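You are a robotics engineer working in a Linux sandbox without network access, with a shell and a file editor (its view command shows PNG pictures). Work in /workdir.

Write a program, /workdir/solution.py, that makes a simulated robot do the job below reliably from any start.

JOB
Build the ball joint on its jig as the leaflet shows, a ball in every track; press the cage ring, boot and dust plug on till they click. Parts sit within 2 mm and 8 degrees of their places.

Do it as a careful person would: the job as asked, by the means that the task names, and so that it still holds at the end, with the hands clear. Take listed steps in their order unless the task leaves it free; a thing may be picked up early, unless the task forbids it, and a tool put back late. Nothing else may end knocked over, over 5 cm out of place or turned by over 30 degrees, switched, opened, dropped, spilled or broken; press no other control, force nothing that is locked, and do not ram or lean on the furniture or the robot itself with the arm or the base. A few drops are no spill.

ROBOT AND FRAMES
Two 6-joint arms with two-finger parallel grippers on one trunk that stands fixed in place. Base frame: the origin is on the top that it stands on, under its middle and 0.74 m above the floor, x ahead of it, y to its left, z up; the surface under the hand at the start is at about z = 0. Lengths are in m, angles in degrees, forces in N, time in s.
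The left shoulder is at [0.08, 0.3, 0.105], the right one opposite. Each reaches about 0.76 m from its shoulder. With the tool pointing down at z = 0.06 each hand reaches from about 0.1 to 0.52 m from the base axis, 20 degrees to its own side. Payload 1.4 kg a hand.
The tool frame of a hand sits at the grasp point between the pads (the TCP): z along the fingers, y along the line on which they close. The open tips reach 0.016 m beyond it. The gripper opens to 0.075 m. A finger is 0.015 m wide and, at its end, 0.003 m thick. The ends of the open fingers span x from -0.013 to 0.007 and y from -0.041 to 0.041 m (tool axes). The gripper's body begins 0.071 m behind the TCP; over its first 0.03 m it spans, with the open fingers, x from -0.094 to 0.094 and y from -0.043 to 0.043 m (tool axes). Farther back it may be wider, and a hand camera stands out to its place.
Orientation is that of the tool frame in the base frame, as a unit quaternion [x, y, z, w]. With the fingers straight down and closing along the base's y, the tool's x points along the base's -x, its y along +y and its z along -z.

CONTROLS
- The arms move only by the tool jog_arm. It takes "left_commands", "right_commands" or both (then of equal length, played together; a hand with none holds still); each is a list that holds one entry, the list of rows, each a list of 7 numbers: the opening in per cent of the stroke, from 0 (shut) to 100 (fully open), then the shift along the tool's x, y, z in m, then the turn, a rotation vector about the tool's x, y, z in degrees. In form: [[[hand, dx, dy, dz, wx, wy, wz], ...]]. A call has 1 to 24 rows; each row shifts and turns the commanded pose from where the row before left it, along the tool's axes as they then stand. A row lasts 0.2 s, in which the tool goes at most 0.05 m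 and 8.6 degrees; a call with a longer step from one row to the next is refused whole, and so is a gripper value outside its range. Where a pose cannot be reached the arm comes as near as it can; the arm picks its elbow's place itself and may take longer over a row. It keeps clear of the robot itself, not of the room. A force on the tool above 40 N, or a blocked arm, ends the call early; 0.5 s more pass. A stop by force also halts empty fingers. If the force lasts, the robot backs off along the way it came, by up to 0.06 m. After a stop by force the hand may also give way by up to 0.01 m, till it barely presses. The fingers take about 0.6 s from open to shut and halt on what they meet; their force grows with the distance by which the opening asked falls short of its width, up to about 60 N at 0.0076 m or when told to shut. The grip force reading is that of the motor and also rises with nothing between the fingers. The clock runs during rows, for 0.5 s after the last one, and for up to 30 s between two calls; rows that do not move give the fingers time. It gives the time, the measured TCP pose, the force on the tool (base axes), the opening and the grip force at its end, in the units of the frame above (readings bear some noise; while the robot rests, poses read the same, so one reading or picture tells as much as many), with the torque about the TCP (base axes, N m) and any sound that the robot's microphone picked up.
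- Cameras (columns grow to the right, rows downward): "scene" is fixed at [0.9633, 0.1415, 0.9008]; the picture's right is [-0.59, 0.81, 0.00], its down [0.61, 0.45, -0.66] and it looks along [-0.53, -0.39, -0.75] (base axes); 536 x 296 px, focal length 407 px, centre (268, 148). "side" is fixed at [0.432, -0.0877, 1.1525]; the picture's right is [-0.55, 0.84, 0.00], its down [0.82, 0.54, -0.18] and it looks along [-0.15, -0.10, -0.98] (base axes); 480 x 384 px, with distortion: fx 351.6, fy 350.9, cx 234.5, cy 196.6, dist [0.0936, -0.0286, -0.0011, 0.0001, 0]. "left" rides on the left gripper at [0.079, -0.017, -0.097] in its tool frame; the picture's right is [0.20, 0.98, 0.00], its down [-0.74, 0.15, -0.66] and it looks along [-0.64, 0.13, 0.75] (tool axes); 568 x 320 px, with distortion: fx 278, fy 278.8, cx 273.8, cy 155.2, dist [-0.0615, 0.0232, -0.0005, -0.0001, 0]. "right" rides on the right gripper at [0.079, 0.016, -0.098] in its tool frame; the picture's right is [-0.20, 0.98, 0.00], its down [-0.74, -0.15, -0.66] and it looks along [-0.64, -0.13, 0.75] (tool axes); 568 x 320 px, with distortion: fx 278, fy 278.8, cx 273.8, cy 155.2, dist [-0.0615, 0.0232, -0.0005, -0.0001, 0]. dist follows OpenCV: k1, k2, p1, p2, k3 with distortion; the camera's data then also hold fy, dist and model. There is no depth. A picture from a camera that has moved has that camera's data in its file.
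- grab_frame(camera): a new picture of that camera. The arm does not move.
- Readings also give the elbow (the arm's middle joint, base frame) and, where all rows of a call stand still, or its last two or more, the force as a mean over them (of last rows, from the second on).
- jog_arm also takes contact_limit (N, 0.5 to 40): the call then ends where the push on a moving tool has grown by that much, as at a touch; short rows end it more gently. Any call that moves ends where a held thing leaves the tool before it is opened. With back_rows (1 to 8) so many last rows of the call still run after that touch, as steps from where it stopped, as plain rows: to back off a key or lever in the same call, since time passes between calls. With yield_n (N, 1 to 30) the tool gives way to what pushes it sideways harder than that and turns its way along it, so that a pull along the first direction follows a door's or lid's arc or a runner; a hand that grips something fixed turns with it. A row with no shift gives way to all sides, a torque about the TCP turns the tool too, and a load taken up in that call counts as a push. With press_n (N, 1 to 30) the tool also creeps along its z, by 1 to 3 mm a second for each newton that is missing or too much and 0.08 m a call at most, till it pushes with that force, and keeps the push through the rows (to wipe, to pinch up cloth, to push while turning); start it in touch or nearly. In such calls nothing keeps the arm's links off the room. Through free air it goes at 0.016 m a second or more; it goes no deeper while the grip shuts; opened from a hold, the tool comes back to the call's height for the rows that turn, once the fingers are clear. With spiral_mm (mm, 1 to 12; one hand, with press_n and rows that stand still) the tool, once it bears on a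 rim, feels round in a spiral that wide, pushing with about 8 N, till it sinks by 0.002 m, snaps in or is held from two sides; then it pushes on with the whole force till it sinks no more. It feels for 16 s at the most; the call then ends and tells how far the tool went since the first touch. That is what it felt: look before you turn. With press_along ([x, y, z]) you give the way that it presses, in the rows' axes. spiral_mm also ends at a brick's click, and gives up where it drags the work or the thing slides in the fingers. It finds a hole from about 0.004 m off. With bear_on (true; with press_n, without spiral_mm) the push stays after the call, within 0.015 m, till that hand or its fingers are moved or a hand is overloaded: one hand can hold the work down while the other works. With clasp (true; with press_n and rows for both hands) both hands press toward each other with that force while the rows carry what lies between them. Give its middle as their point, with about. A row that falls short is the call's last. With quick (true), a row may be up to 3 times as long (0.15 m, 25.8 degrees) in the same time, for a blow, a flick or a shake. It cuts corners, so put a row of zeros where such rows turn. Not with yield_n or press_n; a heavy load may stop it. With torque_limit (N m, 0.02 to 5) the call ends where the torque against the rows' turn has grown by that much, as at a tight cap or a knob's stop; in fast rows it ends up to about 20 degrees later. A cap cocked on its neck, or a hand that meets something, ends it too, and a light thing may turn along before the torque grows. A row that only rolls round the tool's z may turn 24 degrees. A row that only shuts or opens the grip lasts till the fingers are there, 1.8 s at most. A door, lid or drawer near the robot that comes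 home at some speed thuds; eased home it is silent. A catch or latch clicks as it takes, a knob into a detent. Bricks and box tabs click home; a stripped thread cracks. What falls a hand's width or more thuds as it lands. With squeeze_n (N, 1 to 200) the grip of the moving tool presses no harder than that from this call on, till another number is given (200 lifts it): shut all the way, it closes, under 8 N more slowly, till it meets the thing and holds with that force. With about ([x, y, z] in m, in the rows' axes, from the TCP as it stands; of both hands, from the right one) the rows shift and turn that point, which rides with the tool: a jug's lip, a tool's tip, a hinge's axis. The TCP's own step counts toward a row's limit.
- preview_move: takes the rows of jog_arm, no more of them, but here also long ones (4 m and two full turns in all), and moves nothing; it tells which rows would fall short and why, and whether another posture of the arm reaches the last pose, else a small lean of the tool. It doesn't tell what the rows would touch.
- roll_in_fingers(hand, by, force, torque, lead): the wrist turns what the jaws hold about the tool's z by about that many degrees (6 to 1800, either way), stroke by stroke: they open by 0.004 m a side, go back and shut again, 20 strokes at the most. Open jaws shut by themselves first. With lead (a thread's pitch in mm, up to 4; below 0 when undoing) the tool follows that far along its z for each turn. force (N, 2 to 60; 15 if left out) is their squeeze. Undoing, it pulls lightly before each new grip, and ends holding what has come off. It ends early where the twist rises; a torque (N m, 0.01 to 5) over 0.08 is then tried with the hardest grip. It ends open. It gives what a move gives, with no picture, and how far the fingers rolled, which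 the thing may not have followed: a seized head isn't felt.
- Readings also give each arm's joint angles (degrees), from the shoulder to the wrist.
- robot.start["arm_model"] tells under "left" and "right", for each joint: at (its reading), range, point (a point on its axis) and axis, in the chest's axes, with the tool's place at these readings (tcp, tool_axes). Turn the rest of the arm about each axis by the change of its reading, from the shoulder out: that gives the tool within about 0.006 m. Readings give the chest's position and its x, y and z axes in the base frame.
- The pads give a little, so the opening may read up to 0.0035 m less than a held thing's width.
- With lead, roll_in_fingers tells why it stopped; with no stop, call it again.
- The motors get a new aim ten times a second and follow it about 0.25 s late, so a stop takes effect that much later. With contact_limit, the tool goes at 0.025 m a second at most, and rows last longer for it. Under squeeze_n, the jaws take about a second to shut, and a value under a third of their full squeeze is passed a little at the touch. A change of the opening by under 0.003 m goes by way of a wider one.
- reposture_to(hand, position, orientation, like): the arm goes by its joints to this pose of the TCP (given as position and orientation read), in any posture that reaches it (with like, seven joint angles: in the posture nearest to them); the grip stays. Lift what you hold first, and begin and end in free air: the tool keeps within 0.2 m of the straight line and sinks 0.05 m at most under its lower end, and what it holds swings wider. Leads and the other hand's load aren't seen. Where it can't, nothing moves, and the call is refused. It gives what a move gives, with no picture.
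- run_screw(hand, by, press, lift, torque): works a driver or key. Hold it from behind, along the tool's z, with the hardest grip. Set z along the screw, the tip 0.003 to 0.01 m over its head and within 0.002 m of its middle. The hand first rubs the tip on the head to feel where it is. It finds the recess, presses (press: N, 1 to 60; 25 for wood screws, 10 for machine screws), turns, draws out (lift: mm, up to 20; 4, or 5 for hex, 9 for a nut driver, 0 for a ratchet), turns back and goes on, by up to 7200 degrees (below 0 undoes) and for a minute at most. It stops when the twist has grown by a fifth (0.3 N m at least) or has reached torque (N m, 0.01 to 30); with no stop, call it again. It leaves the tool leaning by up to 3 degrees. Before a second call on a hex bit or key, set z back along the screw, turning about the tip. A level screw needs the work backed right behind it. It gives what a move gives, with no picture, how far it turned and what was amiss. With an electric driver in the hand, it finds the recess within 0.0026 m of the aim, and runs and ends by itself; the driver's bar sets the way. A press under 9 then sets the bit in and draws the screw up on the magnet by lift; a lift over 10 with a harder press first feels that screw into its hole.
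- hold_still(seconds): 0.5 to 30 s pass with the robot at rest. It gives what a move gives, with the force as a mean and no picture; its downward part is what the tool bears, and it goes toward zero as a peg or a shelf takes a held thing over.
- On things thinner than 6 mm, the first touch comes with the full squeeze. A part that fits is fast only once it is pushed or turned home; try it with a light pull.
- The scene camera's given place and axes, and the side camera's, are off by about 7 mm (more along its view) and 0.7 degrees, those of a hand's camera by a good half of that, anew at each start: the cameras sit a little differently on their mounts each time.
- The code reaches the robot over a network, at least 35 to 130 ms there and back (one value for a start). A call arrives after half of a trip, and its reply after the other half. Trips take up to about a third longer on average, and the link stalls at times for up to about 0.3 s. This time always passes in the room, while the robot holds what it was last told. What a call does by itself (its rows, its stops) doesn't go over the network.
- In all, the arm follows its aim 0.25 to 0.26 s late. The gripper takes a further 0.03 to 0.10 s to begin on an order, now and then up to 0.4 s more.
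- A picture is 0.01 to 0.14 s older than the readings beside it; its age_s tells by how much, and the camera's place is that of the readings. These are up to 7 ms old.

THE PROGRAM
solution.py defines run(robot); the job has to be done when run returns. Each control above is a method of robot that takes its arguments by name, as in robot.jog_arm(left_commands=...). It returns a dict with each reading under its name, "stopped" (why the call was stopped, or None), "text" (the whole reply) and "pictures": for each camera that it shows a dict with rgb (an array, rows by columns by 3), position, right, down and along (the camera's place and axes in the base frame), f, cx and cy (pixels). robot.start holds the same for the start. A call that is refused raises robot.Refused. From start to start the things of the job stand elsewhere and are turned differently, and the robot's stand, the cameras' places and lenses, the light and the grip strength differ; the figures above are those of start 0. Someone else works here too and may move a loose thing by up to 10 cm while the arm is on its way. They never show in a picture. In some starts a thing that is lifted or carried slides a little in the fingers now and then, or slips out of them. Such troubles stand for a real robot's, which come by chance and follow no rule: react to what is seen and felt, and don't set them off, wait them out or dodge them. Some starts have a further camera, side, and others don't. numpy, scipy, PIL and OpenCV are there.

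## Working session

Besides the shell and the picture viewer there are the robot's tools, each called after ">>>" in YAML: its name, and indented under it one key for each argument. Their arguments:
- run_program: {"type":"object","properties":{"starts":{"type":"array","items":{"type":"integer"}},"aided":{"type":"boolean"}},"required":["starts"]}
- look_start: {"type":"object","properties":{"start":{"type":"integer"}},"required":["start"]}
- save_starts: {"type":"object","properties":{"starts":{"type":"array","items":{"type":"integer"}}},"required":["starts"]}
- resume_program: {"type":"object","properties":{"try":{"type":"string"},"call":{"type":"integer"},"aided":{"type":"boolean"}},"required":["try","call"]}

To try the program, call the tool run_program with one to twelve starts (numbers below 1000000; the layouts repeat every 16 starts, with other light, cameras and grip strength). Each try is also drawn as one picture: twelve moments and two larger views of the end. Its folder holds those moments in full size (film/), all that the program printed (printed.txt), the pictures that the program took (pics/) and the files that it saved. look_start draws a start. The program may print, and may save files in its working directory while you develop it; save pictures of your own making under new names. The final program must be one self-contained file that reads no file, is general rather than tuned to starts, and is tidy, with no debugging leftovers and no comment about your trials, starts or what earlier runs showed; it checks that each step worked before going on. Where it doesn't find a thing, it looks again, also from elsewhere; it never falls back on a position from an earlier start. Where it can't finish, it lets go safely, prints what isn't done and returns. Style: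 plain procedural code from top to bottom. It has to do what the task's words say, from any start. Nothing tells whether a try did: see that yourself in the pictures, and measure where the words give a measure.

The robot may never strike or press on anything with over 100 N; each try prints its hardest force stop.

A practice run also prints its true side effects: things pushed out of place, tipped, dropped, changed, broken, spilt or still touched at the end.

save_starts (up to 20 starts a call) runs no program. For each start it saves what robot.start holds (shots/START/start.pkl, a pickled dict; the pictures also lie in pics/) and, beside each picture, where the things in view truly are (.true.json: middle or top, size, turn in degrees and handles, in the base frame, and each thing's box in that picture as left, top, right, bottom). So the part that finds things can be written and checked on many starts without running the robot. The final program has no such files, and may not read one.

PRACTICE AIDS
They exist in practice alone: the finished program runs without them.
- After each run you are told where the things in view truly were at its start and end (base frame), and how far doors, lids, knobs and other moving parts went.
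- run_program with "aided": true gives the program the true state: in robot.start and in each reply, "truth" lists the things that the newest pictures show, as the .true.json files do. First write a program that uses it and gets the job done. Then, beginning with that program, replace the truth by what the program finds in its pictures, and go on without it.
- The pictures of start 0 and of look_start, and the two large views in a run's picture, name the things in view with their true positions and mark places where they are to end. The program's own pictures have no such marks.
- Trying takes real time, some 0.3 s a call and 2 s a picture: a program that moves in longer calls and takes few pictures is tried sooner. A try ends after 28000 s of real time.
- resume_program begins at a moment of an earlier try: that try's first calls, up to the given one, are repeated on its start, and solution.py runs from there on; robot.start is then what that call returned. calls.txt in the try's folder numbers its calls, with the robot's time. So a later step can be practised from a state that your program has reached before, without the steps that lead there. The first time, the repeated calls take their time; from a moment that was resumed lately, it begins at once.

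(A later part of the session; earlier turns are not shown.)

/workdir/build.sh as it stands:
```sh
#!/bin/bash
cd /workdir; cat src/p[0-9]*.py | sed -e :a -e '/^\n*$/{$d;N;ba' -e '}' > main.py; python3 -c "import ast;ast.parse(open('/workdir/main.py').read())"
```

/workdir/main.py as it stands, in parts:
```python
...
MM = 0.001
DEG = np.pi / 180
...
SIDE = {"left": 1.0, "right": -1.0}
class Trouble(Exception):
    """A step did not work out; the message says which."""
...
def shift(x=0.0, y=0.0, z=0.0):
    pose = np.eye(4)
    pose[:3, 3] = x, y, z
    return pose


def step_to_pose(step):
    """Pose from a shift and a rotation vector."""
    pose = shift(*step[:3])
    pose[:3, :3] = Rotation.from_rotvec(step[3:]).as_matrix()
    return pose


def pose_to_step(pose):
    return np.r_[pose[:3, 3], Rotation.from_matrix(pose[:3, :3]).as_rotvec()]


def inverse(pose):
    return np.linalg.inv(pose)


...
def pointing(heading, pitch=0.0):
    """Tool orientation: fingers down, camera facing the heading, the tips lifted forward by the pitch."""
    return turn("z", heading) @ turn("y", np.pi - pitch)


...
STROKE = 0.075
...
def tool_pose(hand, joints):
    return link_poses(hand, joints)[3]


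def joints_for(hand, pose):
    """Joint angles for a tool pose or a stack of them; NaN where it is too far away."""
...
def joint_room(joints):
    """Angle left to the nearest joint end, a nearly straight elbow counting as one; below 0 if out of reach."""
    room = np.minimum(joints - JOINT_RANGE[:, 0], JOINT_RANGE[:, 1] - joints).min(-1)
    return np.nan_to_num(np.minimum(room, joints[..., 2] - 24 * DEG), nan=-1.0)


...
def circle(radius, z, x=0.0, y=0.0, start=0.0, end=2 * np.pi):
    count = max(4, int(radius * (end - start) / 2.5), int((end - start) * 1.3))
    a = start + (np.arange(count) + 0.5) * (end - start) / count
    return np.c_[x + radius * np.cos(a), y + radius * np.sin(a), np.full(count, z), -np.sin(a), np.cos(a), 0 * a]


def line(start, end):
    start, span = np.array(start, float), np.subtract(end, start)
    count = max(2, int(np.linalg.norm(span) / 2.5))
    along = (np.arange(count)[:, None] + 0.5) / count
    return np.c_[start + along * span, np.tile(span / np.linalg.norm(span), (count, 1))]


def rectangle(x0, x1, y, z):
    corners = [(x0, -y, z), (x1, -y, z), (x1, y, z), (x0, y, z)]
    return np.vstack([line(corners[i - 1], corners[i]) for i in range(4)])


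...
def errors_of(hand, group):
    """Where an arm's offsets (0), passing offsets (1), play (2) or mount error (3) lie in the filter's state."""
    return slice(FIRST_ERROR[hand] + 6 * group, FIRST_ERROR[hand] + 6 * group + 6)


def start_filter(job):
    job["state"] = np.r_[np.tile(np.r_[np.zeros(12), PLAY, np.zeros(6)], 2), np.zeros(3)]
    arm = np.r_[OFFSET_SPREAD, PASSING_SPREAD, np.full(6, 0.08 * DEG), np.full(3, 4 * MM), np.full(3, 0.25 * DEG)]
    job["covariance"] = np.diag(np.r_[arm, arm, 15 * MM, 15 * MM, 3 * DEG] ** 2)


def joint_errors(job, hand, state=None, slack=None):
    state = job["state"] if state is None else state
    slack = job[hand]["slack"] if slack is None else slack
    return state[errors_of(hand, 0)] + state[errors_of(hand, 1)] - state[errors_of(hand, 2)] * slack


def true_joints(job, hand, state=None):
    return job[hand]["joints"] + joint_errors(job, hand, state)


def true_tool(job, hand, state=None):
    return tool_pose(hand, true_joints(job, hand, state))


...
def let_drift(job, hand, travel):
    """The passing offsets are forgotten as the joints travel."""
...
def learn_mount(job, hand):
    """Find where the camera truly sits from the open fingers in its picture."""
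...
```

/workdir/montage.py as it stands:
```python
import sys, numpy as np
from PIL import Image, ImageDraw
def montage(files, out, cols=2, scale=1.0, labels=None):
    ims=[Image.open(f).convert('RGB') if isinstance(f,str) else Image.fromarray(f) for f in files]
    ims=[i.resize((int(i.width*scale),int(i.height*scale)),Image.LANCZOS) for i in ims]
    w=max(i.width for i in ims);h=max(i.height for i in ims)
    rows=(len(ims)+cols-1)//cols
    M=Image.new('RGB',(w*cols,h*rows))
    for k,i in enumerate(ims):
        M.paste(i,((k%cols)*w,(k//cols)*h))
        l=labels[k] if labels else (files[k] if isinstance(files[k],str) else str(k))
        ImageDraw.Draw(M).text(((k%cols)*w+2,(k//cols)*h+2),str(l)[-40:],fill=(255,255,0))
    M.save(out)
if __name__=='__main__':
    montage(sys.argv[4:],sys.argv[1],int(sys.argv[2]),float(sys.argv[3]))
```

```bash
cd /workdir && cat > src/p6_motion.py <<'E'
# ---------------------------------------------------------------- moving an arm
#
# A joint follows its command like a spring with friction. So each command leads the wanted angle by
# the friction in the direction of travel, by what the wanted push bends the joint, and by a bias that
# is learnt from where the joint came to rest.

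FRICTION = np.array([0.3, 0.62, 0.47, 0.6, 0.52, 0.42]) * DEG
STIFFNESS = np.array([80.0, 80.0, 80.0, 30.0, 30.0, 30.0])
FAST, GENTLE, SLOW = 0.04, 0.02, 0.008


def read_joints(hand, reply):
    pose = tool_pose(hand, np.delete(reply[hand + "_joint angles"], 2) * DEG)
    pose[:3, 3] = reply[hand + "_position"]
    return joints_for(hand, pose)


def start_arms(job):
    for hand in SIDE:
        joints = read_joints(hand, job["robot"].start)
        job[hand] = {"joints": joints, "command": joints, "bias": np.zeros(6), "slack": np.zeros(6), "lead": np.zeros(6),
                     "grip": 100.0, "held": None}
    take_readings(job, job["robot"].start)


def take_readings(job, reply):
    for hand in SIDE:
        arm, joints = job[hand], read_joints(hand, reply)
        travel = joints - arm["joints"]
        let_drift(job, hand, abs(travel))
        arm.update(joints=joints, slack=np.clip(arm["slack"] + travel / (0.15 * DEG), -1, 1), opening=reply[hand + "_opening"],
                   squeeze=reply[hand + "_finger_force"], force=np.array(reply[hand + "_ft_force"]))


def jacobian(hand, joints):
    """Motion of the tool (shift and turn in base axes) with each joint."""
    poses = tool_pose(hand, joints + np.vstack([np.zeros(6), np.eye(6) * 1e-6]))
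    turns = Rotation.from_matrix(poses[1:, :3, :3] @ poses[0, :3, :3].T).as_rotvec()
    return np.c_[poses[1:, :3, 3] - poses[0, :3, 3], turns].T * 1e6


def send_commands(job, hand, stretches, pace, rest=0, **options):
    """Lead the arm's command through stretches of joint angles; tells whether all rows ran."""
    arm, stops = job[hand], [job[hand]["command"]]
    for stretch in stretches:
        corners = np.vstack([stops[-1], stretch])
        dense = np.vstack([np.linspace(a, b, int(abs(b - a).max() / (1.5 * DEG)) + 2)[:-1] for a, b in zip(corners, corners[1:])] + [corners[-1]])
        poses = tool_pose(hand, dense)
        turned = Rotation.from_matrix(poses[1:, :3, :3] @ poses[:-1, :3, :3].transpose(0, 2, 1)).magnitude()
        turned = np.maximum(turned, abs(np.diff(dense, axis=0)).max(1)) / min(8 * DEG, 5 * pace)
        effort = np.r_[0, np.cumsum(np.maximum(np.linalg.norm(np.diff(poses[:, :3, 3], axis=0), axis=1) / pace, turned))]
        marks = np.linspace(0, effort[-1], int(effort[-1]) + 2)[1:]
        stops += list(np.array([np.interp(marks, effort, angles) for angles in dense.T]).T)
    stops += [stops[-1]] * rest
    poses = tool_pose(hand, np.array(stops))
    steps = [pose_to_step(inverse(a) @ b) for a, b in zip(poses, poses[1:])]
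    rows = [[float(v) for v in np.r_[arm["grip"], step[:3], step[3:] / DEG]] for step in steps]
    for first in range(0, len(rows), 24):
        reply = job["robot"].jog_arm(**{hand + "_commands": [rows[first:first + 24]]}, **options)
        take_readings(job, reply)
        arm["command"], arm["reply"] = stops[min(first + 24, len(rows))], reply
        if reply["stopped"] or "out of reach" in reply["text"]:
            arm.update(command=arm["joints"] + arm["bias"], lead=np.zeros(6))
            return False
    return True


def follow(job, hand, path, pace, push=None, touching=False, **options):
    """Go along a path of true joint angles, pushing at its end with a wrench if one is given."""
    arm = job[hand]
    lead, furthest, commands = arm["lead"].copy(), true_joints(job, hand), []
    for joints in path:
        moves = abs(joints - furthest) > 0.06 * DEG
        lead, furthest = np.where(moves, np.sign(joints - furthest), lead), np.where(moves, joints, furthest)
        errors = joint_errors(job, hand, slack=np.where(abs(lead) == 1, lead, arm["slack"]))
        commands.append(joints - errors + arm["bias"] + FRICTION * lead)
        if len(commands) == 1:
            take_up = arm["command"] + 0.8 * FRICTION * (lead - arm["lead"])
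    if push is not None:
        commands[-1] = commands[-1] + jacobian(hand, path[-1]).T @ push / STIFFNESS
    before = arm["joints"]
    done = send_commands(job, hand, [take_up, commands] if len(path) > 1 else [commands], pace, **options)
    if done:
        moved = abs(arm["joints"] - before) > 0.08 * DEG
        arm["lead"], arm["slack"] = lead, np.where(moved & (len(path) > 1) & (abs(lead) == 1), lead, arm["slack"])
        if not touching and push is None:
            miss = path[-1] - true_joints(job, hand)
            arm["bias"] = arm["bias"] + np.where(moved | (miss * lead > 0), 0.6, 0) * miss
    return done


def straight_path(hand, start, end):
    """Joint angles along the straight way between two tool poses."""
    step = pose_to_step(inverse(start) @ end)
    count = int(max(np.linalg.norm(step[:3]) / (6 * MM), np.linalg.norm(step[3:]) / (4 * DEG))) + 1
    return joints_for(hand, np.array([start @ step_to_pose(step * k / count) for k in range(1, count + 1)]))


def set_grip(job, hand, opening, **options):
    job[hand]["grip"] = float(np.clip(opening / STROKE * 100, 0, 100))
    send_commands(job, hand, [], SLOW, rest=1, **options)


def settle(job, hand, pose, tolerance=0.6 * MM, tries=5):
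    """Correct what is left between the tool and a pose near by, in free air."""
    for _ in range(tries):
        joints, tool = true_joints(job, hand), true_tool(job, hand)
        miss = pose[:3, 3] - tool[:3, 3]
        turned = np.linalg.norm(pose_to_step(inverse(tool) @ pose)[3:]) > 0.6 * DEG
        if not turned and np.linalg.norm(miss * [1, 1, 0.5]) < tolerance:
            return
        if turned:
            joints = joints_for(hand, pose)
        else:
            joints[:3] += np.linalg.solve(jacobian(hand, joints)[:3, :3], miss)
        if joint_room(joints) < 0 or not follow(job, hand, [joints], SLOW):
            raise Trouble("the arm could not take up its pose")


E
cat > dev.py <<'E'
"""Development helpers: logging proxy and truth access."""
import pickle, time, sys, zlib, numpy as np
np.set_printoptions(suppress=True, precision=2, linewidth=220)
class Proxy:
    def __init__(s, robot):
        s.robot, s.start, s.Refused, s.log, s.truth = robot, robot.start, robot.Refused, [], robot.start.get('truth')
    def __getattr__(s, name):
        f = getattr(s.robot, name)
        def call(**kw):
            r = f(**kw)
            s.log.append((name, kw, {k: v for k, v in r.items() if k != 'arm_model'}))
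            if r.get('truth') is not None: s.truth = r['truth']
            return r
        return call
    def save(s, name='log.pkl', extra=None):
        pickle.dump(dict(start=s.start, log=s.log, extra=extra), open(name, 'wb'))
E
./build.sh; cat > solution.py <<'E'
import sys; sys.path.insert(0,'/workdir')
from main import *
import dev
def show(job,hand,tag,target=None):
    a=job[hand]; T=true_tool(job,hand)
    print(tag,'n',len(job['robot'].log),'p',T[:3,3]/MM,'err',None if target is None else (T[:3,3]-target[:3,3])/MM,'c-q',(a['command']-a['joints'])/DEG,'b',a['bias']/DEG,'F',a['force'],a['reply'][hand+'_torque'],a['reply']['stopped'])
def run(robot):
    R=dev.Proxy(robot); job={'robot':R}
    try:
        start_filter(job); start_arms(job)
        for h in SIDE: print(learn_mount(job,h), job['state'][errors_of(h,3)]*1000)
        hand='right'; data=[]
        set_grip(job,hand,0); print(job[hand]['opening'],job[hand]['reply']['clock'])
        for x,y,head,pitch in ((0.26,-0.42,-30,0),(0.26,-0.42,60,0),(0.26,-0.42,-30,25)):
            P=lambda z: shift(x,y,z)@pointing(head*DEG,pitch*DEG)
            follow(job,hand,np.linspace(true_joints(job,hand),joints_for(hand,P(0.06)),10)[1:],FAST); show(job,hand,'arr',P(.06))
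            settle(job,hand,P(0.06)); show(job,hand,'set',P(.06))
            for z in (0.045,0.03,0.045,0.06,0.03):
                follow(job,hand,straight_path(hand,true_tool(job,hand),P(z)),SLOW); show(job,hand,'z',P(z))
            c=tool_pose(hand,job[hand]['command'])
            for k in range(1,16):
                ok=send_commands(job,hand,[joints_for(hand,shift(z=-0.004*k)@c)],SLOW,rest=2); show(job,hand,'press %d'%k)
                a=job[hand]; data.append((a['command'],a['joints'],a['reply']))
                if not ok or a['force'][2]>30: break
            send_commands(job,hand,[joints_for(hand,shift(z=0.02)@c)],SLOW); show(job,hand,'up')
        P=lambda z: shift(0.26,-0.42,z)@pointing(-30*DEG,0)
        follow(job,hand,np.linspace(true_joints(job,hand),joints_for(hand,P(0.03)),10)[1:],FAST); settle(job,hand,P(0.03)); show(job,hand,'set',P(.03))
        c=job[hand]['command']
        send_commands(job,hand,[],SLOW,rest=20,press_n=20); show(job,hand,'press_n'); print(job[hand]['reply']['text'])
        send_commands(job,hand,[],SLOW,rest=2); show(job,hand,'after')
        send_commands(job,hand,[joints_for(hand,shift(z=0.04)@tool_pose(hand,c))],SLOW); show(job,hand,'up 40')
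        job[hand]['command']=job[hand]['joints']
        follow(job,hand,straight_path(hand,true_tool(job,hand),P(-0.01)),SLOW,contact_limit=12); show(job,hand,'contact');print(job[hand]['reply']['text'])
        follow(job,hand,straight_path(hand,true_tool(job,hand),P(0.06)),SLOW); show(job,hand,'up',P(.06))
    finally:
        R.save(extra=data)
E
```

```text
(no output)
```

>>> run_program:
  starts: [7]

```text
start 7: the program ran to its end; ended at 103 s after 79 calls; force stops 0; side effects: none; picture: runs/007_start7/film.png
truly, at the start (base frame, m): outer race middle [0.258, 0.452, 0.013], turned -5.0 degrees; ball cage middle [0.38, 0.516, 0.009], turned -9.0 degrees; inner race middle [0.404, 0.344, 0.017], turned 54.0 degrees; steel ball middle [0.449, 0.264, 0.008], turned -4.0 degrees; steel ball middle [0.418, 0.208, 0.008], turned 44.0 degrees; steel ball middle [0.138, 0.19, 0.008], turned -116.0 degrees; steel ball middle [0.191, 0.128, 0.008], turned -89.0 degrees; steel ball middle [0.257, 0.369, 0.008], turned 18.0 degrees; steel ball middle [0.146, -0.018, 0.008], turned 13.0 degrees; cage ring middle [0.13, 0.103, 0.006], turned 173.0 degrees; rubber boot middle [0.411, 0.018, 0.035], turned 155.0 degrees; dust plug middle [0.165, 0.242, 0.015], turned -37.0 degrees; stepped jaw middle [0.383, -0.119, 0.012], turned -87.0 degrees; stepped jaw middle [0.327, -0.119, 0.012], turned -96.0 degrees; leaflet middle [0.617, -0.4, 0.133], turned -90.0 degrees; leaflet middle [0.596, 0.145, 0.133], turned -93.0 degrees
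truly, at the end (base frame, m): outer race middle [0.258, 0.452, 0.013], turned -5.0 degrees; ball cage middle [0.38, 0.516, 0.009], turned -9.0 degrees; inner race middle [0.404, 0.344, 0.017], turned 54.0 degrees; steel ball middle [0.449, 0.264, 0.008], turned -4.0 degrees; steel ball middle [0.418, 0.208, 0.008], turned 44.0 degrees; steel ball middle [0.138, 0.19, 0.008], turned -116.0 degrees; steel ball middle [0.191, 0.128, 0.008], turned -89.0 degrees; steel ball middle [0.257, 0.369, 0.008], turned 18.0 degrees; steel ball middle [0.146, -0.018, 0.008], turned 13.0 degrees; cage ring middle [0.13, 0.103, 0.006], turned 173.0 degrees; rubber boot middle [0.411, 0.018, 0.035], turned 155.0 degrees; dust plug middle [0.165, 0.242, 0.015], turned -37.0 degrees; setting ring middle [0.266, -0.57, 0.013], turned 180.0 degrees; probe cradle middle [0.353, -0.552, 0.018], turned -95.0 degrees; leaflet middle [0.596, 0.145, 0.133], turned -93.0 degrees; probe cradle middle [0.41, -0.632, 0.018], turned -84.0 degrees
torque: [0.01, -0.01, 0.01]
left_opening: 0.0749
left_finger_force: 0.0
left_joint angles: [0.5, 25.3, 0.0, 73.5, 81.5, 89.5, 0.6]
left_elbow: [0.193, 0.299, 0.3442]
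right_position: [0.2552, -0.4153, 0.0163]
right_orientation: [0.261, 0.965, 0.006, -0.011]
right_ft_force: [1.5, -2.8, 22.6]
right_mean force: [1.02, -2.33, 18.07]
right_torque: [0.03, -0.05, 0.0]
right_opening: 0.0
right_finger_force: 35.3
right_joint angles: [-30.7, 6.7, 0.0, 123.5, 51.3, 89.7, -0.4]
right_elbow: [0.1041, -0.3261, 0.3669]
right joints allow a turn about the tool's z of: [120.0, -120.0]
chest position: [0.0, -0.0001, 0.105]
chest axes: [[1.0, 0.0, 0.0002], [0.0, 1.0, -0.0003], [-0.0002, 0.0003, 1.0]]
after n 76 p [ 254.66 -415.85   16.59] err None c-q [-0.09 -0.43 -1.95  2.75 -0.29 -0.08] b [-0.33  0.03 -0.18 -0.21  0.19 -0.43] F [ 2.1 -2.2 21.8] [0.04, -0.08, -0.01] None
up 40 n 77 p [ 252.09 -413.93   24.31] err None c-q [-0.16 -2.79 -7.17  9.33 -0.29 -0.15] b [-0.33  0.03 -0.18 -0.21  0.19 -0.43] F [-0.9 -1.1 -2.8] [-0.13, -0.02, 0.05] None
contact n 78 p [ 255.23 -416.28   17.09] err None c-q [-0.33  0.03 -0.18 -0.21  0.19 -0.43] b [-0.33  0.03 -0.18 -0.21  0.19 -0.43] F [-1.2  1.3  0.4] [-0.07, -0.04, -0.06] stopped in row 7 (right hand): the force on the tool changed by as much as was asked; the commanded pose now lies on the row's line, as far along as the tool got
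clock: 101.4
left_position: [0.3991, 0.2946, 0.1256]
left_orientation: [-0.001, 1.0, -0.004, -0.003]
left_ft_force: [-0.9, -0.7, 0.5]
left_torque: [0.01, 0.01, -0.01]
left_opening: 0.0749
left_finger_force: 0.1
left_joint angles: [0.6, 25.3, 0.0, 73.5, 81.5, 89.5, 0.6]
left_elbow: [0.193, 0.299, 0.3442]
right_position: [0.2555, -0.4162, 0.0168]
right_orientation: [0.255, 0.967, 0.002, -0.009]
right_ft_force: [-1.2, 1.3, 0.4]
right_torque: [-0.07, -0.04, -0.06]
right_opening: 0.0
right_finger_force: 34.8
right_joint angles: [-30.5, 6.5, 0.0, 123.5, 51.2, 90.1, -0.9]
right_elbow: [0.103, -0.325, 0.3671]
right joints allow a turn about the tool's z of: [120.0, -120.0]
chest position: [0.0, -0.0001, 0.105]
chest axes: [[1.0, 0.0, 0.0], [0.0, 1.0, 0.0], [0.0, 0.0, 1.0]]
stopped in row 7 (right hand): the force on the tool changed by as much as was asked; the commanded pose now lies on the row's line, as far along as the tool got
up n 79 p [ 260.89 -420.27   58.81] err [ 0.89 -0.27 -1.19] c-q [-0.81  0.12 -1.5   1.57  0.08 -0.24] b [-0.44  0.46 -0.69  0.5   0.12 -0.32] F [-0.5  0.3 -3.7] [-0.04, -0.1, -0.03] None
```

```bash
cd /workdir && cut -c1-230 runs/007_start7/printed.txt | head -78; grep -n "press" runs/007_start7/printed.txt | tail -3
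```

```text
True [-3.02 -0.02  1.82 -1.92  0.91 -5.32]
True [ 3.37 -4.37  3.39 -1.23 -0.16  2.12]
0.0 1.6
arr n 4 p [ 261.55 -421.4    60.57] err [ 1.55 -1.4   0.57] c-q [-0.22 -0.84  0.87 -0.58  0.5  -0.37] b [ 0.05 -0.13  0.24  0.01 -0.01  0.03] F [ 3.7 -0.8  1.3] [0.06, 0.0, -0.05] None
set n 7 p [ 259.72 -420.29   59.86] err [-0.28 -0.29 -0.14] c-q [-0.19 -0.9  -0.24 -0.57  0.51 -0.09] b [ 0.09 -0.27  0.26  0.06 -0.01  0.28] F [-1.8  1.1 -2.1] [0.04, 0.05, 0.02] None
z n 8 p [ 259.46 -419.9    44.69] err [-0.54  0.1  -0.31] c-q [-0.18  0.49  0.52 -0.41  0.49  0.7 ] b [ 0.09 -0.18  0.13  0.14 -0.01  0.28] F [0.3 0.  1.2] [0.16, 0.06, 0.04] None
z n 9 p [ 258.91 -419.32   30.29] err [-1.09  0.68  0.29] c-q [-0.22  0.41  0.64 -0.81  0.49  0.46] b [ 0.09 -0.2   0.15 -0.07 -0.01  0.14] F [-1.   0.2  2.3] [0.09, 0.06, 0.06] None
z n 10 p [ 258.98 -419.76   43.71] err [-1.02  0.24 -1.29] c-q [-0.17 -0.76 -0.7   0.79  0.49 -0.17] b [ 0.09 -0.16 -0.08  0.09 -0.01  0.21] F [ 0.5 -0.2 -2.1] [-0.01, -0.13, -0.02] None
z n 11 p [ 260.35 -420.14   61.11] err [ 0.35 -0.14  1.11] c-q [-0.28 -0.67 -0.39  0.55  0.39  0.43] b [ 0.05 -0.09  0.02  0.   -0.08  0.09] F [-1.   1.2 -2.9] [0.0, -0.14, 0.03] None
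z n 12 p [ 259.18 -419.34   30.09] err [-0.82  0.66  0.09] c-q [-0.22  0.53  0.47 -0.81 -0.48 -0.23] b [ 0.07 -0.09  0.01 -0.13 -0.01  0.15] F [0.4 0.  2.1] [-0.01, 0.13, -0.01] None
press 1 n 13 p [ 259.47 -419.43   26.49] err None c-q [-0.28  0.42  0.66 -1.01 -0.48 -0.29] b [ 0.07 -0.09  0.01 -0.13 -0.01  0.15] F [-0.2 -0.4  2.1] [-0.02, 0.08, -0.01] None
press 2 n 14 p [ 259.38 -419.76   21.39] err None c-q [-0.16  0.22  0.6  -0.84 -0.48 -0.26] b [ 0.07 -0.09  0.01 -0.13 -0.01  0.15] F [ 0.6 -0.2  1.7] [0.02, 0.09, -0.03] None
press 3 n 15 p [ 259.4  -419.7    17.79] err None c-q [-0.2   0.47  0.47 -0.75 -0.48 -0.31] b [ 0.07 -0.09  0.01 -0.13 -0.01  0.15] F [0.3 0.6 1.9] [-0.01, 0.15, -0.02] None
press 4 n 16 p [ 259.69 -420.15   16.69] err None c-q [-0.12  0.68  0.96 -1.46 -0.48 -0.22] b [ 0.07 -0.09  0.01 -0.13 -0.01  0.15] F [ 0.4 -0.4  5.9] [-0.07, 0.02, 0.0] None
press 5 n 17 p [ 259.76 -420.07   16.59] err None c-q [-0.19  1.1   1.48 -2.4  -0.48 -0.3 ] b [ 0.07 -0.09  0.01 -0.13 -0.01  0.15] F [ 1.2 -1.1  9.7] [0.0, 0.01, 0.0] None
press 6 n 18 p [ 259.74 -420.1    16.49] err None c-q [-0.21  1.55  1.97 -3.34 -0.48 -0.21] b [ 0.07 -0.09  0.01 -0.13 -0.01  0.15] F [ 1.2 -0.4 11.6] [0.01, 0.03, -0.02] None
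press 7 n 19 p [ 259.79 -420.09   16.39] err None c-q [-0.24  2.    2.47 -4.28 -0.48 -0.24] b [ 0.07 -0.09  0.01 -0.13 -0.01  0.15] F [ 2.1 -1.2 14.7] [0.02, 0.02, -0.01] None
press 8 n 20 p [ 259.74 -420.1    16.29] err None c-q [-0.21  2.48  2.93 -5.22 -0.48 -0.21] b [ 0.07 -0.09  0.01 -0.13 -0.01  0.15] F [ 2.  -0.9 19.4] [-0.03, 0.04, -0.02] None
press 9 n 21 p [ 259.71 -420.15   16.19] err None c-q [-0.22  2.96  3.39 -6.17 -0.48 -0.13] b [ 0.07 -0.09  0.01 -0.13 -0.01  0.15] F [ 2. -2. 22.] [-0.02, -0.03, 0.02] None
press 10 n 22 p [ 259.65 -420.12   16.08] err None c-q [-0.13  3.48  3.81 -7.11 -0.48 -0.24] b [ 0.07 -0.09  0.01 -0.13 -0.01  0.15] F [ 1.7 -0.4 24.8] [-0.09, 0.04, -0.04] None
press 11 n 23 p [ 258.39 -419.33   15.18] err None c-q [-0.2   3.95  4.04 -8.11 -0.48 -0.21] b [ 0.07 -0.09  0.01 -0.13 -0.01  0.15] F [ 1.  -1.7 27.9] [-0.09, -0.04, 0.03] None
press 12 n 24 p [ 257.71 -418.98   13.59] err None c-q [-0.16  4.19  4.35 -8.96 -0.48 -0.17] b [ 0.07 -0.09  0.01 -0.13 -0.01  0.15] F [ 1.9 -1.8 30.4] [-0.05, -0.02, -0.01] None
up n 25 p [ 258.12 -419.15   40.51] err None c-q [-0.17 -0.86 -0.4   0.45 -0.48 -0.28] b [ 0.07 -0.09  0.01 -0.13 -0.01  0.15] F [-0.5  0.7 -3.3] [-0.11, -0.09, -0.01] None
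arr n 26 p [ 260.72 -419.07   60.24] err [0.72 0.93 0.24] c-q [ 0.14 -0.45  0.32  0.67  0.59 -0.26] b [-0.07  0.06 -0.09 -0.01  0.04  0.16] F [ 2.2 -0.9 -0.4] [0.04, -0.08, -0.04] None
set n 27 p [ 259.85 -420.12   60.41] err [-0.15 -0.12  0.41] c-q [-0.32 -0.59  0.52  0.45  0.56 -0.4 ] b [-0.04  0.05 -0.02 -0.09  0.04  0.1 ] F [ 3.6  0.7 -0.1] [0.01, -0.05, -0.06] None
z n 28 p [ 261.09 -420.11   44.28] err [ 1.09 -0.11 -0.72] c-q [ 0.24  0.48  0.47 -0.46  0.64 -0.11] b [-0.05 -0.06 -0.01  0.05  0.08  0.23] F [ 0.2 -0.9  2. ] [0.09, 0.09, -0.02] None
z n 29 p [ 260.57 -418.85   29.88] err [ 0.57  1.15 -0.12] c-q [ 0.01  0.34  0.64 -0.66  0.68  0.13] b [-0.2  -0.19  0.1  -0.02  0.13 -0.08] F [0.  0.  2.1] [0.06, 0.04, 0.05] None
z n 30 p [ 259.01 -420.52   45.1 ] err [-0.99 -0.52  0.1 ] c-q [-0.3  -0.83 -0.34  0.41  0.63 -0.53] b [-0.08 -0.2   0.12 -0.12  0.12 -0.1 ] F [-0.6  0.2 -4.7] [0.03, -0.11, -0.03] None
z n 31 p [ 260.42 -419.36   59.39] err [ 0.42  0.64 -0.61] c-q [ 0.02 -0.71 -0.59  0.75  0.62 -0.39] b [-0.2  -0.14 -0.03  0.04  0.12 -0.02] F [-1.2 -0.3 -2.5] [0.03, -0.09, -0.03] None
z n 32 p [ 258.58 -420.52   29.98] err [-1.42 -0.52 -0.02] c-q [-0.48  0.43  0.42 -0.72  0.32  0.09] b [-0.19 -0.17 -0.04 -0.06 -0.07 -0.21] F [-1.8  0.7  1.7] [0.09, 0.13, 0.09] None
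press 1 n 33 p [ 258.28 -420.51   26.08] err None c-q [-0.45  0.52  0.36 -0.75  0.32  0.11] b [-0.19 -0.17 -0.04 -0.06 -0.07 -0.21] F [-0.4  0.7  1.4] [0.06, 0.06, 0.04] None
press 2 n 34 p [ 258.28 -420.52   22.58] err None c-q [-0.45  0.68  0.34 -0.79  0.32  0.11] b [-0.19 -0.17 -0.04 -0.06 -0.07 -0.21] F [0.5 0.6 2.3] [0.1, 0.04, 0.05] None
press 3 n 35 p [ 259.08 -420.91   18.28] err None c-q [-0.43  0.38  0.56 -0.8   0.32  0.14] b [-0.19 -0.17 -0.04 -0.06 -0.07 -0.21] F [ 1.1 -0.4  1.1] [0.08, 0.02, 0.04] None
press 4 n 36 p [ 258.96 -420.86   15.18] err None c-q [-0.44  0.62  0.56 -0.95  0.32  0.12] b [-0.19 -0.17 -0.04 -0.06 -0.07 -0.21] F [ 0.8 -0.6  3.3] [0.03, 0.04, 0.08] None
press 5 n 37 p [ 258.96 -420.86   15.08] err None c-q [-0.44  1.08  1.12 -1.97  0.32  0.12] b [-0.19 -0.17 -0.04 -0.06 -0.07 -0.21] F [0.6 1.2 7.1] [0.11, 0.05, 0.02] None
press 6 n 38 p [ 258.96 -420.86   14.98] err None c-q [-0.44  1.57  1.66 -2.99  0.32  0.12] b [-0.19 -0.17 -0.04 -0.06 -0.07 -0.21] F [ 0.1  1.5 12.7] [0.15, 0.01, 0.13] None
press 7 n 39 p [ 258.72 -421.44   14.87] err None c-q [-0.65  2.07  2.13 -3.87  0.02 -0.39] b [-0.19 -0.17 -0.04 -0.06 -0.07 -0.21] F [-0.3  1.9 14.5] [0.13, 0.01, 0.08] None
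press 8 n 40 p [ 258.58 -421.66   14.77] err None c-q [-0.79  2.56  2.63 -4.86 -0.18 -0.62] b [-0.19 -0.17 -0.04 -0.06 -0.07 -0.21] F [ 0.2  3.7 19.5] [0.11, -0.02, 0.08] None
press 9 n 41 p [ 258.78 -421.46   14.57] err None c-q [-1.    3.06  3.1  -5.83 -0.38 -0.73] b [-0.19 -0.17 -0.04 -0.06 -0.07 -0.21] F [ 0.2  5.  23.1] [0.1, -0.08, 0.07] None
press 10 n 42 p [ 258.09 -421.16   13.27] err None c-q [-1.    3.36  3.53 -6.85 -0.38 -0.84] b [-0.19 -0.17 -0.04 -0.06 -0.07 -0.21] F [ 0.5  6.4 25.9] [-0.03, -0.01, 0.04] None
press 11 n 43 p [ 256.99 -420.75   12.07] err None c-q [-1.07  3.76  3.86 -7.88 -0.48 -1.  ] b [-0.19 -0.17 -0.04 -0.06 -0.07 -0.21] F [-0.2  5.3 29.2] [0.06, -0.16, 0.1] None
press 12 n 44 p [ 256.07 -420.25   11.34] err None c-q [-1.11  4.41  4.1  -8.88 -0.48 -1.04] b [-0.19 -0.17 -0.04 -0.06 -0.07 -0.21] F [-1.1  5.9 32.6] [0.07, -0.18, 0.14] None
up n 45 p [ 256.91 -423.03   42.49] err None c-q [-0.31 -0.57 -0.54  0.74 -0.48 -0.34] b [-0.19 -0.17 -0.04 -0.06 -0.07 -0.21] F [-0.1  1.1 -1.6] [-0.12, -0.05, -0.05] None
arr n 46 p [ 261.07 -419.57   62.14] err [1.07 0.43 2.14] c-q [-0.74 -0.45  0.61 -0.78 -0.71 -0.08] b [-0.34  0.04  0.07 -0.13 -0.14 -0.38] F [ 6.  -1.7  3.6] [0.02, 0.18, -0.04] None
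set n 51 p [ 261.27 -420.16   59.04] err [ 1.27 -0.16 -0.96] c-q [ 0.03  0.34 -0.49 -0.47 -0.27 -0.46] b [-0.29 -0.11 -0.03  0.01  0.1  -0.23] F [-0.8  1.1  0.2] [0.0, 0.11, -0.11] None
z n 52 p [ 261.26 -420.14   45.16] err [ 1.26 -0.14  0.16] c-q [-0.41 -0.11  0.95 -0.82  0.16 -0.  ] b [-0.54 -0.48  0.28 -0.13 -0.17 -0.35] F [-2.5 -1.5  2.7] [0.16, 0.11, 0.13] None
z n 53 p [ 259.18 -419.84   29.26] err [-0.82  0.16 -0.74] c-q [-0.77  0.14  0.6  -0.72 -0.69 -0.72] b [-0.5  -0.48  0.19 -0.12 -0.17 -0.32] F [3.8 0.3 3.5] [0.04, 0.19, -0.16] None
z n 54 p [ 259.24 -418.7    45.84] err [-0.76  1.3   0.84] c-q [-0.34 -0.35 -0.63  0.43 -0.56 -0.44] b [-0.59 -0.03 -0.02 -0.15 -0.09 -0.14] F [-0.6 -1.2 -3.9] [-0.07, -0.14, -0.01] None
z n 55 p [ 259.56 -420.64   60.34] err [-0.44 -0.64  0.34] c-q [-0.62 -0.08 -0.9   0.83  0.44 -0.08] b [-0.43  0.31 -0.27  0.08 -0.09 -0.36] F [-1.1  2.1 -3.6] [-0.01, -0.12, 0.06] None
z n 56 p [ 259.01 -419.28   29.46] err [-0.99  0.72 -0.54] c-q [-0.38  0.87  0.2  -0.79  0.16 -0.6 ] b [-0.58  0.27 -0.27 -0.08 -0.25 -0.25] F [ 0.  -1.2  3. ] [0.1, 0.05, 0.04] None
press 1 n 57 p [ 259.12 -419.38   25.46] err None c-q [-0.4   0.66  0.39 -0.97  0.15 -0.51] b [-0.58  0.27 -0.27 -0.08 -0.25 -0.25] F [-1.2 -1.4  2.1] [0.08, 0.03, -0.02] None
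press 2 n 58 p [ 259.82 -419.39   22.16] err None c-q [-0.48  0.8   0.42 -0.94  0.16 -0.5 ] b [-0.58  0.27 -0.27 -0.08 -0.25 -0.25] F [ 0.  -1.2  3. ] [0.1, 0.05, 0.06] None
press 3 n 59 p [ 259.49 -419.28   17.86] err None c-q [-0.44  0.88  0.3  -0.9   0.13 -0.55] b [-0.58  0.27 -0.27 -0.08 -0.25 -0.25] F [-0.9 -0.1  1.8] [0.08, 0.05, -0.01] None
press 4 n 60 p [ 259.31 -418.92   12.76] err None c-q [-0.55  0.66  0.22 -0.8   0.09 -0.65] b [-0.58  0.27 -0.27 -0.08 -0.25 -0.25] F [0.3 0.6 1.8] [0.13, 0.02, 0.01] None
press 5 n 61 p [ 260.11 -419.46   10.56] err None c-q [-0.48  0.95  0.41 -0.98  0.12 -0.58] b [-0.58  0.27 -0.27 -0.08 -0.25 -0.25] F [-1.5 -0.6  5.3] [0.06, -0.08, -0.02] None
press 6 n 62 p [ 260.32 -419.58   10.4 ] err None c-q [-0.48  1.31  1.21 -2.34  0.12 -0.58] b [-0.58  0.27 -0.27 -0.08 -0.25 -0.25] F [-1.8  0.4  9.5] [0.07, -0.01, -0.02] None
press 7 n 63 p [ 260.14 -419.49   10.26] err None c-q [-0.45  1.97  1.75 -3.43  0.13 -0.56] b [-0.58  0.27 -0.27 -0.08 -0.25 -0.25] F [-4.   1.8 14.3] [0.06, -0.02, 0.03] None
press 8 n 64 p [ 260.11 -419.47   10.14] err None c-q [-0.45  2.67  2.25 -4.54  0.13 -0.56] b [-0.58  0.27 -0.27 -0.08 -0.25 -0.25] F [-3.7  1.6 19.6] [0.09, -0.01, 0.04] None
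press 9 n 65 p [ 259.38 -419.01    8.26] err None c-q [-0.48  3.01  2.64 -5.57  0.16 -0.5 ] b [-0.58  0.27 -0.27 -0.08 -0.25 -0.25] F [-5.3  2.  22.8] [0.11, -0.1, 0.08] None
press 10 n 66 p [ 259.32 -419.      8.  ] err None c-q [-0.46  3.77  3.1  -6.68  0.13 -0.57] b [-0.58  0.27 -0.27 -0.08 -0.25 -0.25] F [-6.6  4.4 28.7] [0.0, -0.19, 0.02] None
press 11 n 67 p [ 259.37 -419.      7.82] err None c-q [-0.48  4.44  3.65 -7.91  0.16 -0.5 ] b [-0.58  0.27 -0.27 -0.08 -0.25 -0.25] F [-10.8   4.3  34.7] [-0.02, -0.31, 0.06] None
up n 68 p [ 259.18 -418.93   41.73] err None c-q [-0.44 -0.26 -0.7   0.64  0.17 -0.47] b [-0.58  0.27 -0.27 -0.08 -0.25 -0.25] F [ 0.8 -0.3 -2.9] [-0.02, -0.12, 0.0] None
set n 74 p [ 259.31 -418.79   29.03] err [-0.69  1.21 -0.97] c-q [-0.06  0.54  0.31  0.33 -0.29 -0.05] b [-0.33  0.03 -0.18 -0.21  0.19 -0.43] F [-1.5 -0.5  0.8] [-0.05, -0.03, 0.02] None
press_n n 75 p [ 254.66 -415.85   16.59] err None c-q [-0.09 -0.43 -1.95  2.75 -0.29 -0.08] b [-0.33  0.03 -0.18 -0.21  0.19 -0.43] F [ 1.5 -2.8 22.6] [0.03, -0.05, 0.0] None
clock: 96.5
left_position: [0.3991, 0.2947, 0.1256]
left_orientation: [-0.001, 1.0, -0.004, -0.003]
left_ft_force: [-0.9, -0.2, 0.2]
left_mean force: [0.03, 0.09, -0.07]
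left_torque: [0.01, -0.01, 0.01]
left_opening: 0.0749
left_finger_force: 0.0
left_joint angles: [0.5, 25.3, 0.0, 73.5, 81.5, 89.5, 0.6]
left_elbow: [0.193, 0.299, 0.3442]
right_position: [0.2552, -0.4153, 0.0163]
right_orientation: [0.261, 0.965, 0.006, -0.011]
right_ft_force: [1.5, -2.8, 22.6]
right_mean force: [1.02, -2.33, 18.07]
60:press 10 n 66 p [ 259.32 -419.      8.  ] err None c-q [-0.46  3.77  3.1  -6.68  0.13 -0.57] b [-0.58  0.27 -0.27 -0.08 -0.25 -0.25] F [-6.6  4.4 28.7] [0.0, -0.19, 0.02] None
61:press 11 n 67 p [ 259.37 -419.      7.82] err None c-q [-0.48  4.44  3.65 -7.91  0.16 -0.5 ] b [-0.58  0.27 -0.27 -0.08 -0.25 -0.25] F [-10.8   4.3  34.7] [-0.02, -0.31, 0.06] None
64:press_n n 75 p [ 254.66 -415.85   16.59] err None c-q [-0.09 -0.43 -1.95  2.75 -0.29 -0.08] b [-0.33  0.03 -0.18 -0.21  0.19 -0.43] F [ 1.5 -2.8 22.6] [0.03, -0.05, 0.0] None
```

```bash
cd /workdir
cat > t_layout.py <<'E'
import json,glob,numpy as np,cv2
JIG={0:(.33,-.015,90),8:(.33,-.015,90),15:(.33,-.015,90),1:(.285,-.165,45),4:(.22,-.107,45),14:(.225,-.166,45),3:(.185,.22,-45),2:(.28,.272,0),5:(.28,.272,0),7:(.28,.272,0),6:(.28,.17,0),9:(.28,.17,0),11:(.28,.17,0),13:(.28,.17,0),10:(.28,.075,0),12:(.28,.075,0)}
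def things(s):
    T={}
    for f in glob.glob(f'shots/{s}/pics/*.true.json'):
        for t in json.load(open(f))['things']: T[(t['name'],tuple(t['centre']))]=t
    return list(T.values())
if __name__=='__main__':
    ims=[];names={}
    for s in range(16):
        im=np.full((300,330,3),255,'uint8'); P=lambda x,y:(int(165-y*220),int(225-x*220))
        for y in (.3,-.3):
            cv2.circle(im,P(.06,y),10,(0,0,0),-1); cv2.circle(im,P(.06,y),101,(200,200,200),1); cv2.line(im,P(.06,y),P(.4,y),(120,120,120),3)
        cv2.circle(im,P(0,0),11,(0,0,0),1)
        x,y,a=JIG[s]; a=np.radians(a); cv2.circle(im,P(x,y),14,(0,0,255),2); u=np.array([np.cos(a),np.sin(a)]); v=np.array([-u[1],u[0]])
        for d in (.17,.5): cv2.line(im,P(*(np.array([x,y])+d*u-v)),P(*(np.array([x,y])+d*u+v)),(150,150,255),1)
        for t in things(s):
            c=np.array(t['centre'][:2]); b=np.radians(t['yaw']); R=np.array([[np.cos(b),-np.sin(b)],[np.sin(b),np.cos(b)]])
            part=t['name'] in('outer race','ball cage','inner race','steel ball','cage ring','rubber boot','dust plug')
            if part: cv2.circle(im,P(*c),max(2,int(t['size'][0]*110)),(255,0,0) if t['name']!='rubber boot' else (200,130,0),-1)
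            else:
                names.setdefault(t['name'],set()).add(tuple(t['foot_top_z']))
                q=np.array([P(*(c+R@(np.array(k)*t['size'][:2])/2)) for k in ((1,1),(1,-1),(-1,-1),(-1,1))])
                cv2.polylines(im,[q],True,(0,160,0) if t['foot_top_z'][1]<.06 else (160,0,160),1 if t['foot_top_z'][1]<.06 else 2)
        cv2.putText(im,str(s),(5,295),0,.6,(0,0,0),2); cv2.rectangle(im,(0,0),(329,299),(0,0,0),1); ims.append(im)
    cv2.imwrite('tmp/m1.png',np.vstack([np.hstack(ims[i:i+4]) for i in range(0,16,4)])[...,::-1]); print(names)
E
python3 t_layout.py
```

```text
{'ball holder': {(0.0, 0.01)}, 'stepped jaw': {(0.0, 0.023)}, 'leaflet': {(0.0, 0.265)}, 'probe cradle': {(0.0, 0.035)}}
```

View /workdir/tmp/m1.png

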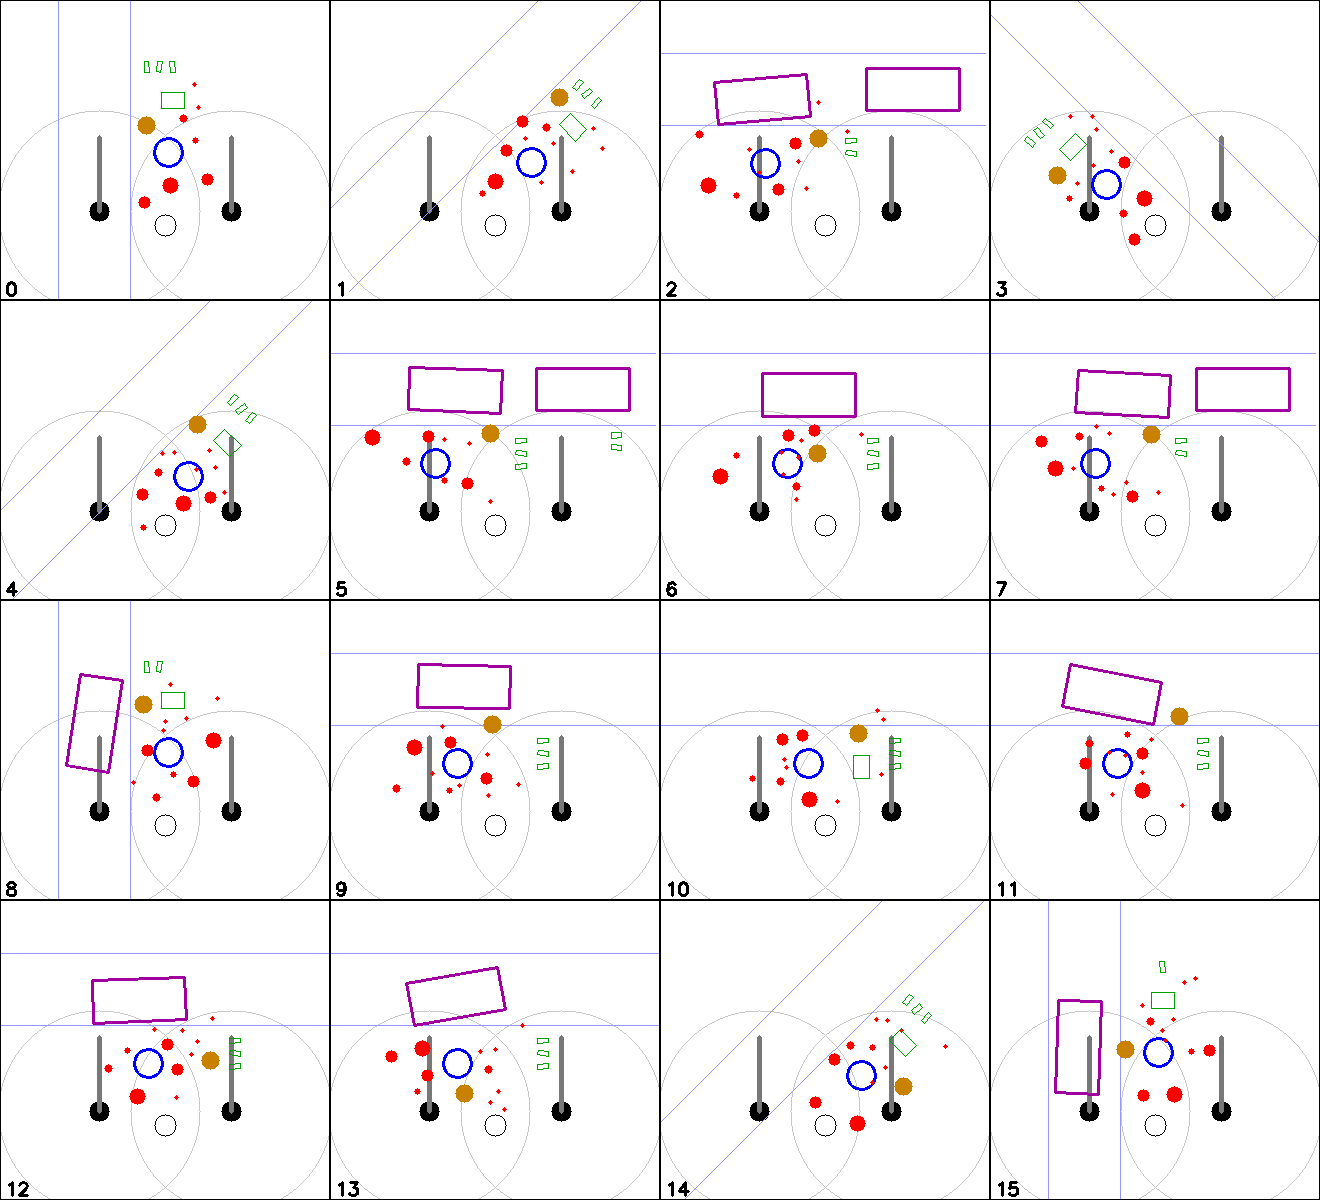

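```bash
cd /workdir && python3 -c "
import pickle
for s in range(16):
    st=pickle.load(open(f'shots/{s}/start.pkl','rb')); print(s,st['left_position'],st['right_position'],list(st['pictures']))
"; python3 montage.py tmp/m1.png 2 1.0 shots/{1,3,4,14,8,15}/pics/000_scene.png
```

```text
0 [0.3995, 0.2949, 0.1206] [0.3944, -0.295, 0.1248] ['scene', 'right', 'left', 'side']
1 [0.3075, 0.2955, 0.1808] [0.3963, -0.2949, 0.1228] ['scene', 'right', 'left', 'side']
2 [0.3963, 0.2944, 0.1155] [0.3977, -0.2945, 0.1214] ['scene', 'right', 'left', 'side']
3 [0.4, 0.2948, 0.1272] [0.3972, -0.2943, 0.1206] ['scene', 'right', 'left', 'side']
4 [0.3075, 0.2954, 0.1811] [0.399, -0.2945, 0.1207] ['scene', 'right', 'left', 'side']
5 [0.3981, 0.296, 0.1125] [0.3988, -0.2945, 0.1194] ['scene', 'right', 'left', 'side']
6 [0.399, 0.2942, 0.1131] [0.3983, -0.2946, 0.1205] ['scene', 'right', 'left', 'side']
7 [0.399, 0.2949, 0.1256] [0.3966, -0.295, 0.129] ['scene', 'right', 'left', 'side']
8 [0.3875, 0.2206, 0.1312] [0.3974, -0.2946, 0.1216] ['scene', 'right', 'left', 'side']
9 [0.3977, 0.2945, 0.1167] [0.3985, -0.2949, 0.1209] ['scene', 'right', 'left', 'side']
10 [0.396, 0.2949, 0.116] [0.3992, -0.2948, 0.1204] ['scene', 'right', 'left', 'side']
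11 [0.3979, 0.2944, 0.115] [0.3983, -0.2949, 0.1207] ['scene', 'right', 'left', 'side']
12 [0.3999, 0.2948, 0.1156] [0.3977, -0.2947, 0.1207] ['scene', 'right', 'left', 'side']
13 [0.3937, 0.2941, 0.1166] [0.3995, -0.2946, 0.1205] ['scene', 'right', 'left', 'side']
14 [0.2982, 0.2426, 0.1273] [0.399, -0.2948, 0.121] ['scene', 'right', 'left', 'side']
15 [0.3031, 0.242, 0.1298] [0.3968, -0.2952, 0.1312] ['scene', 'right', 'left', 'side']
```

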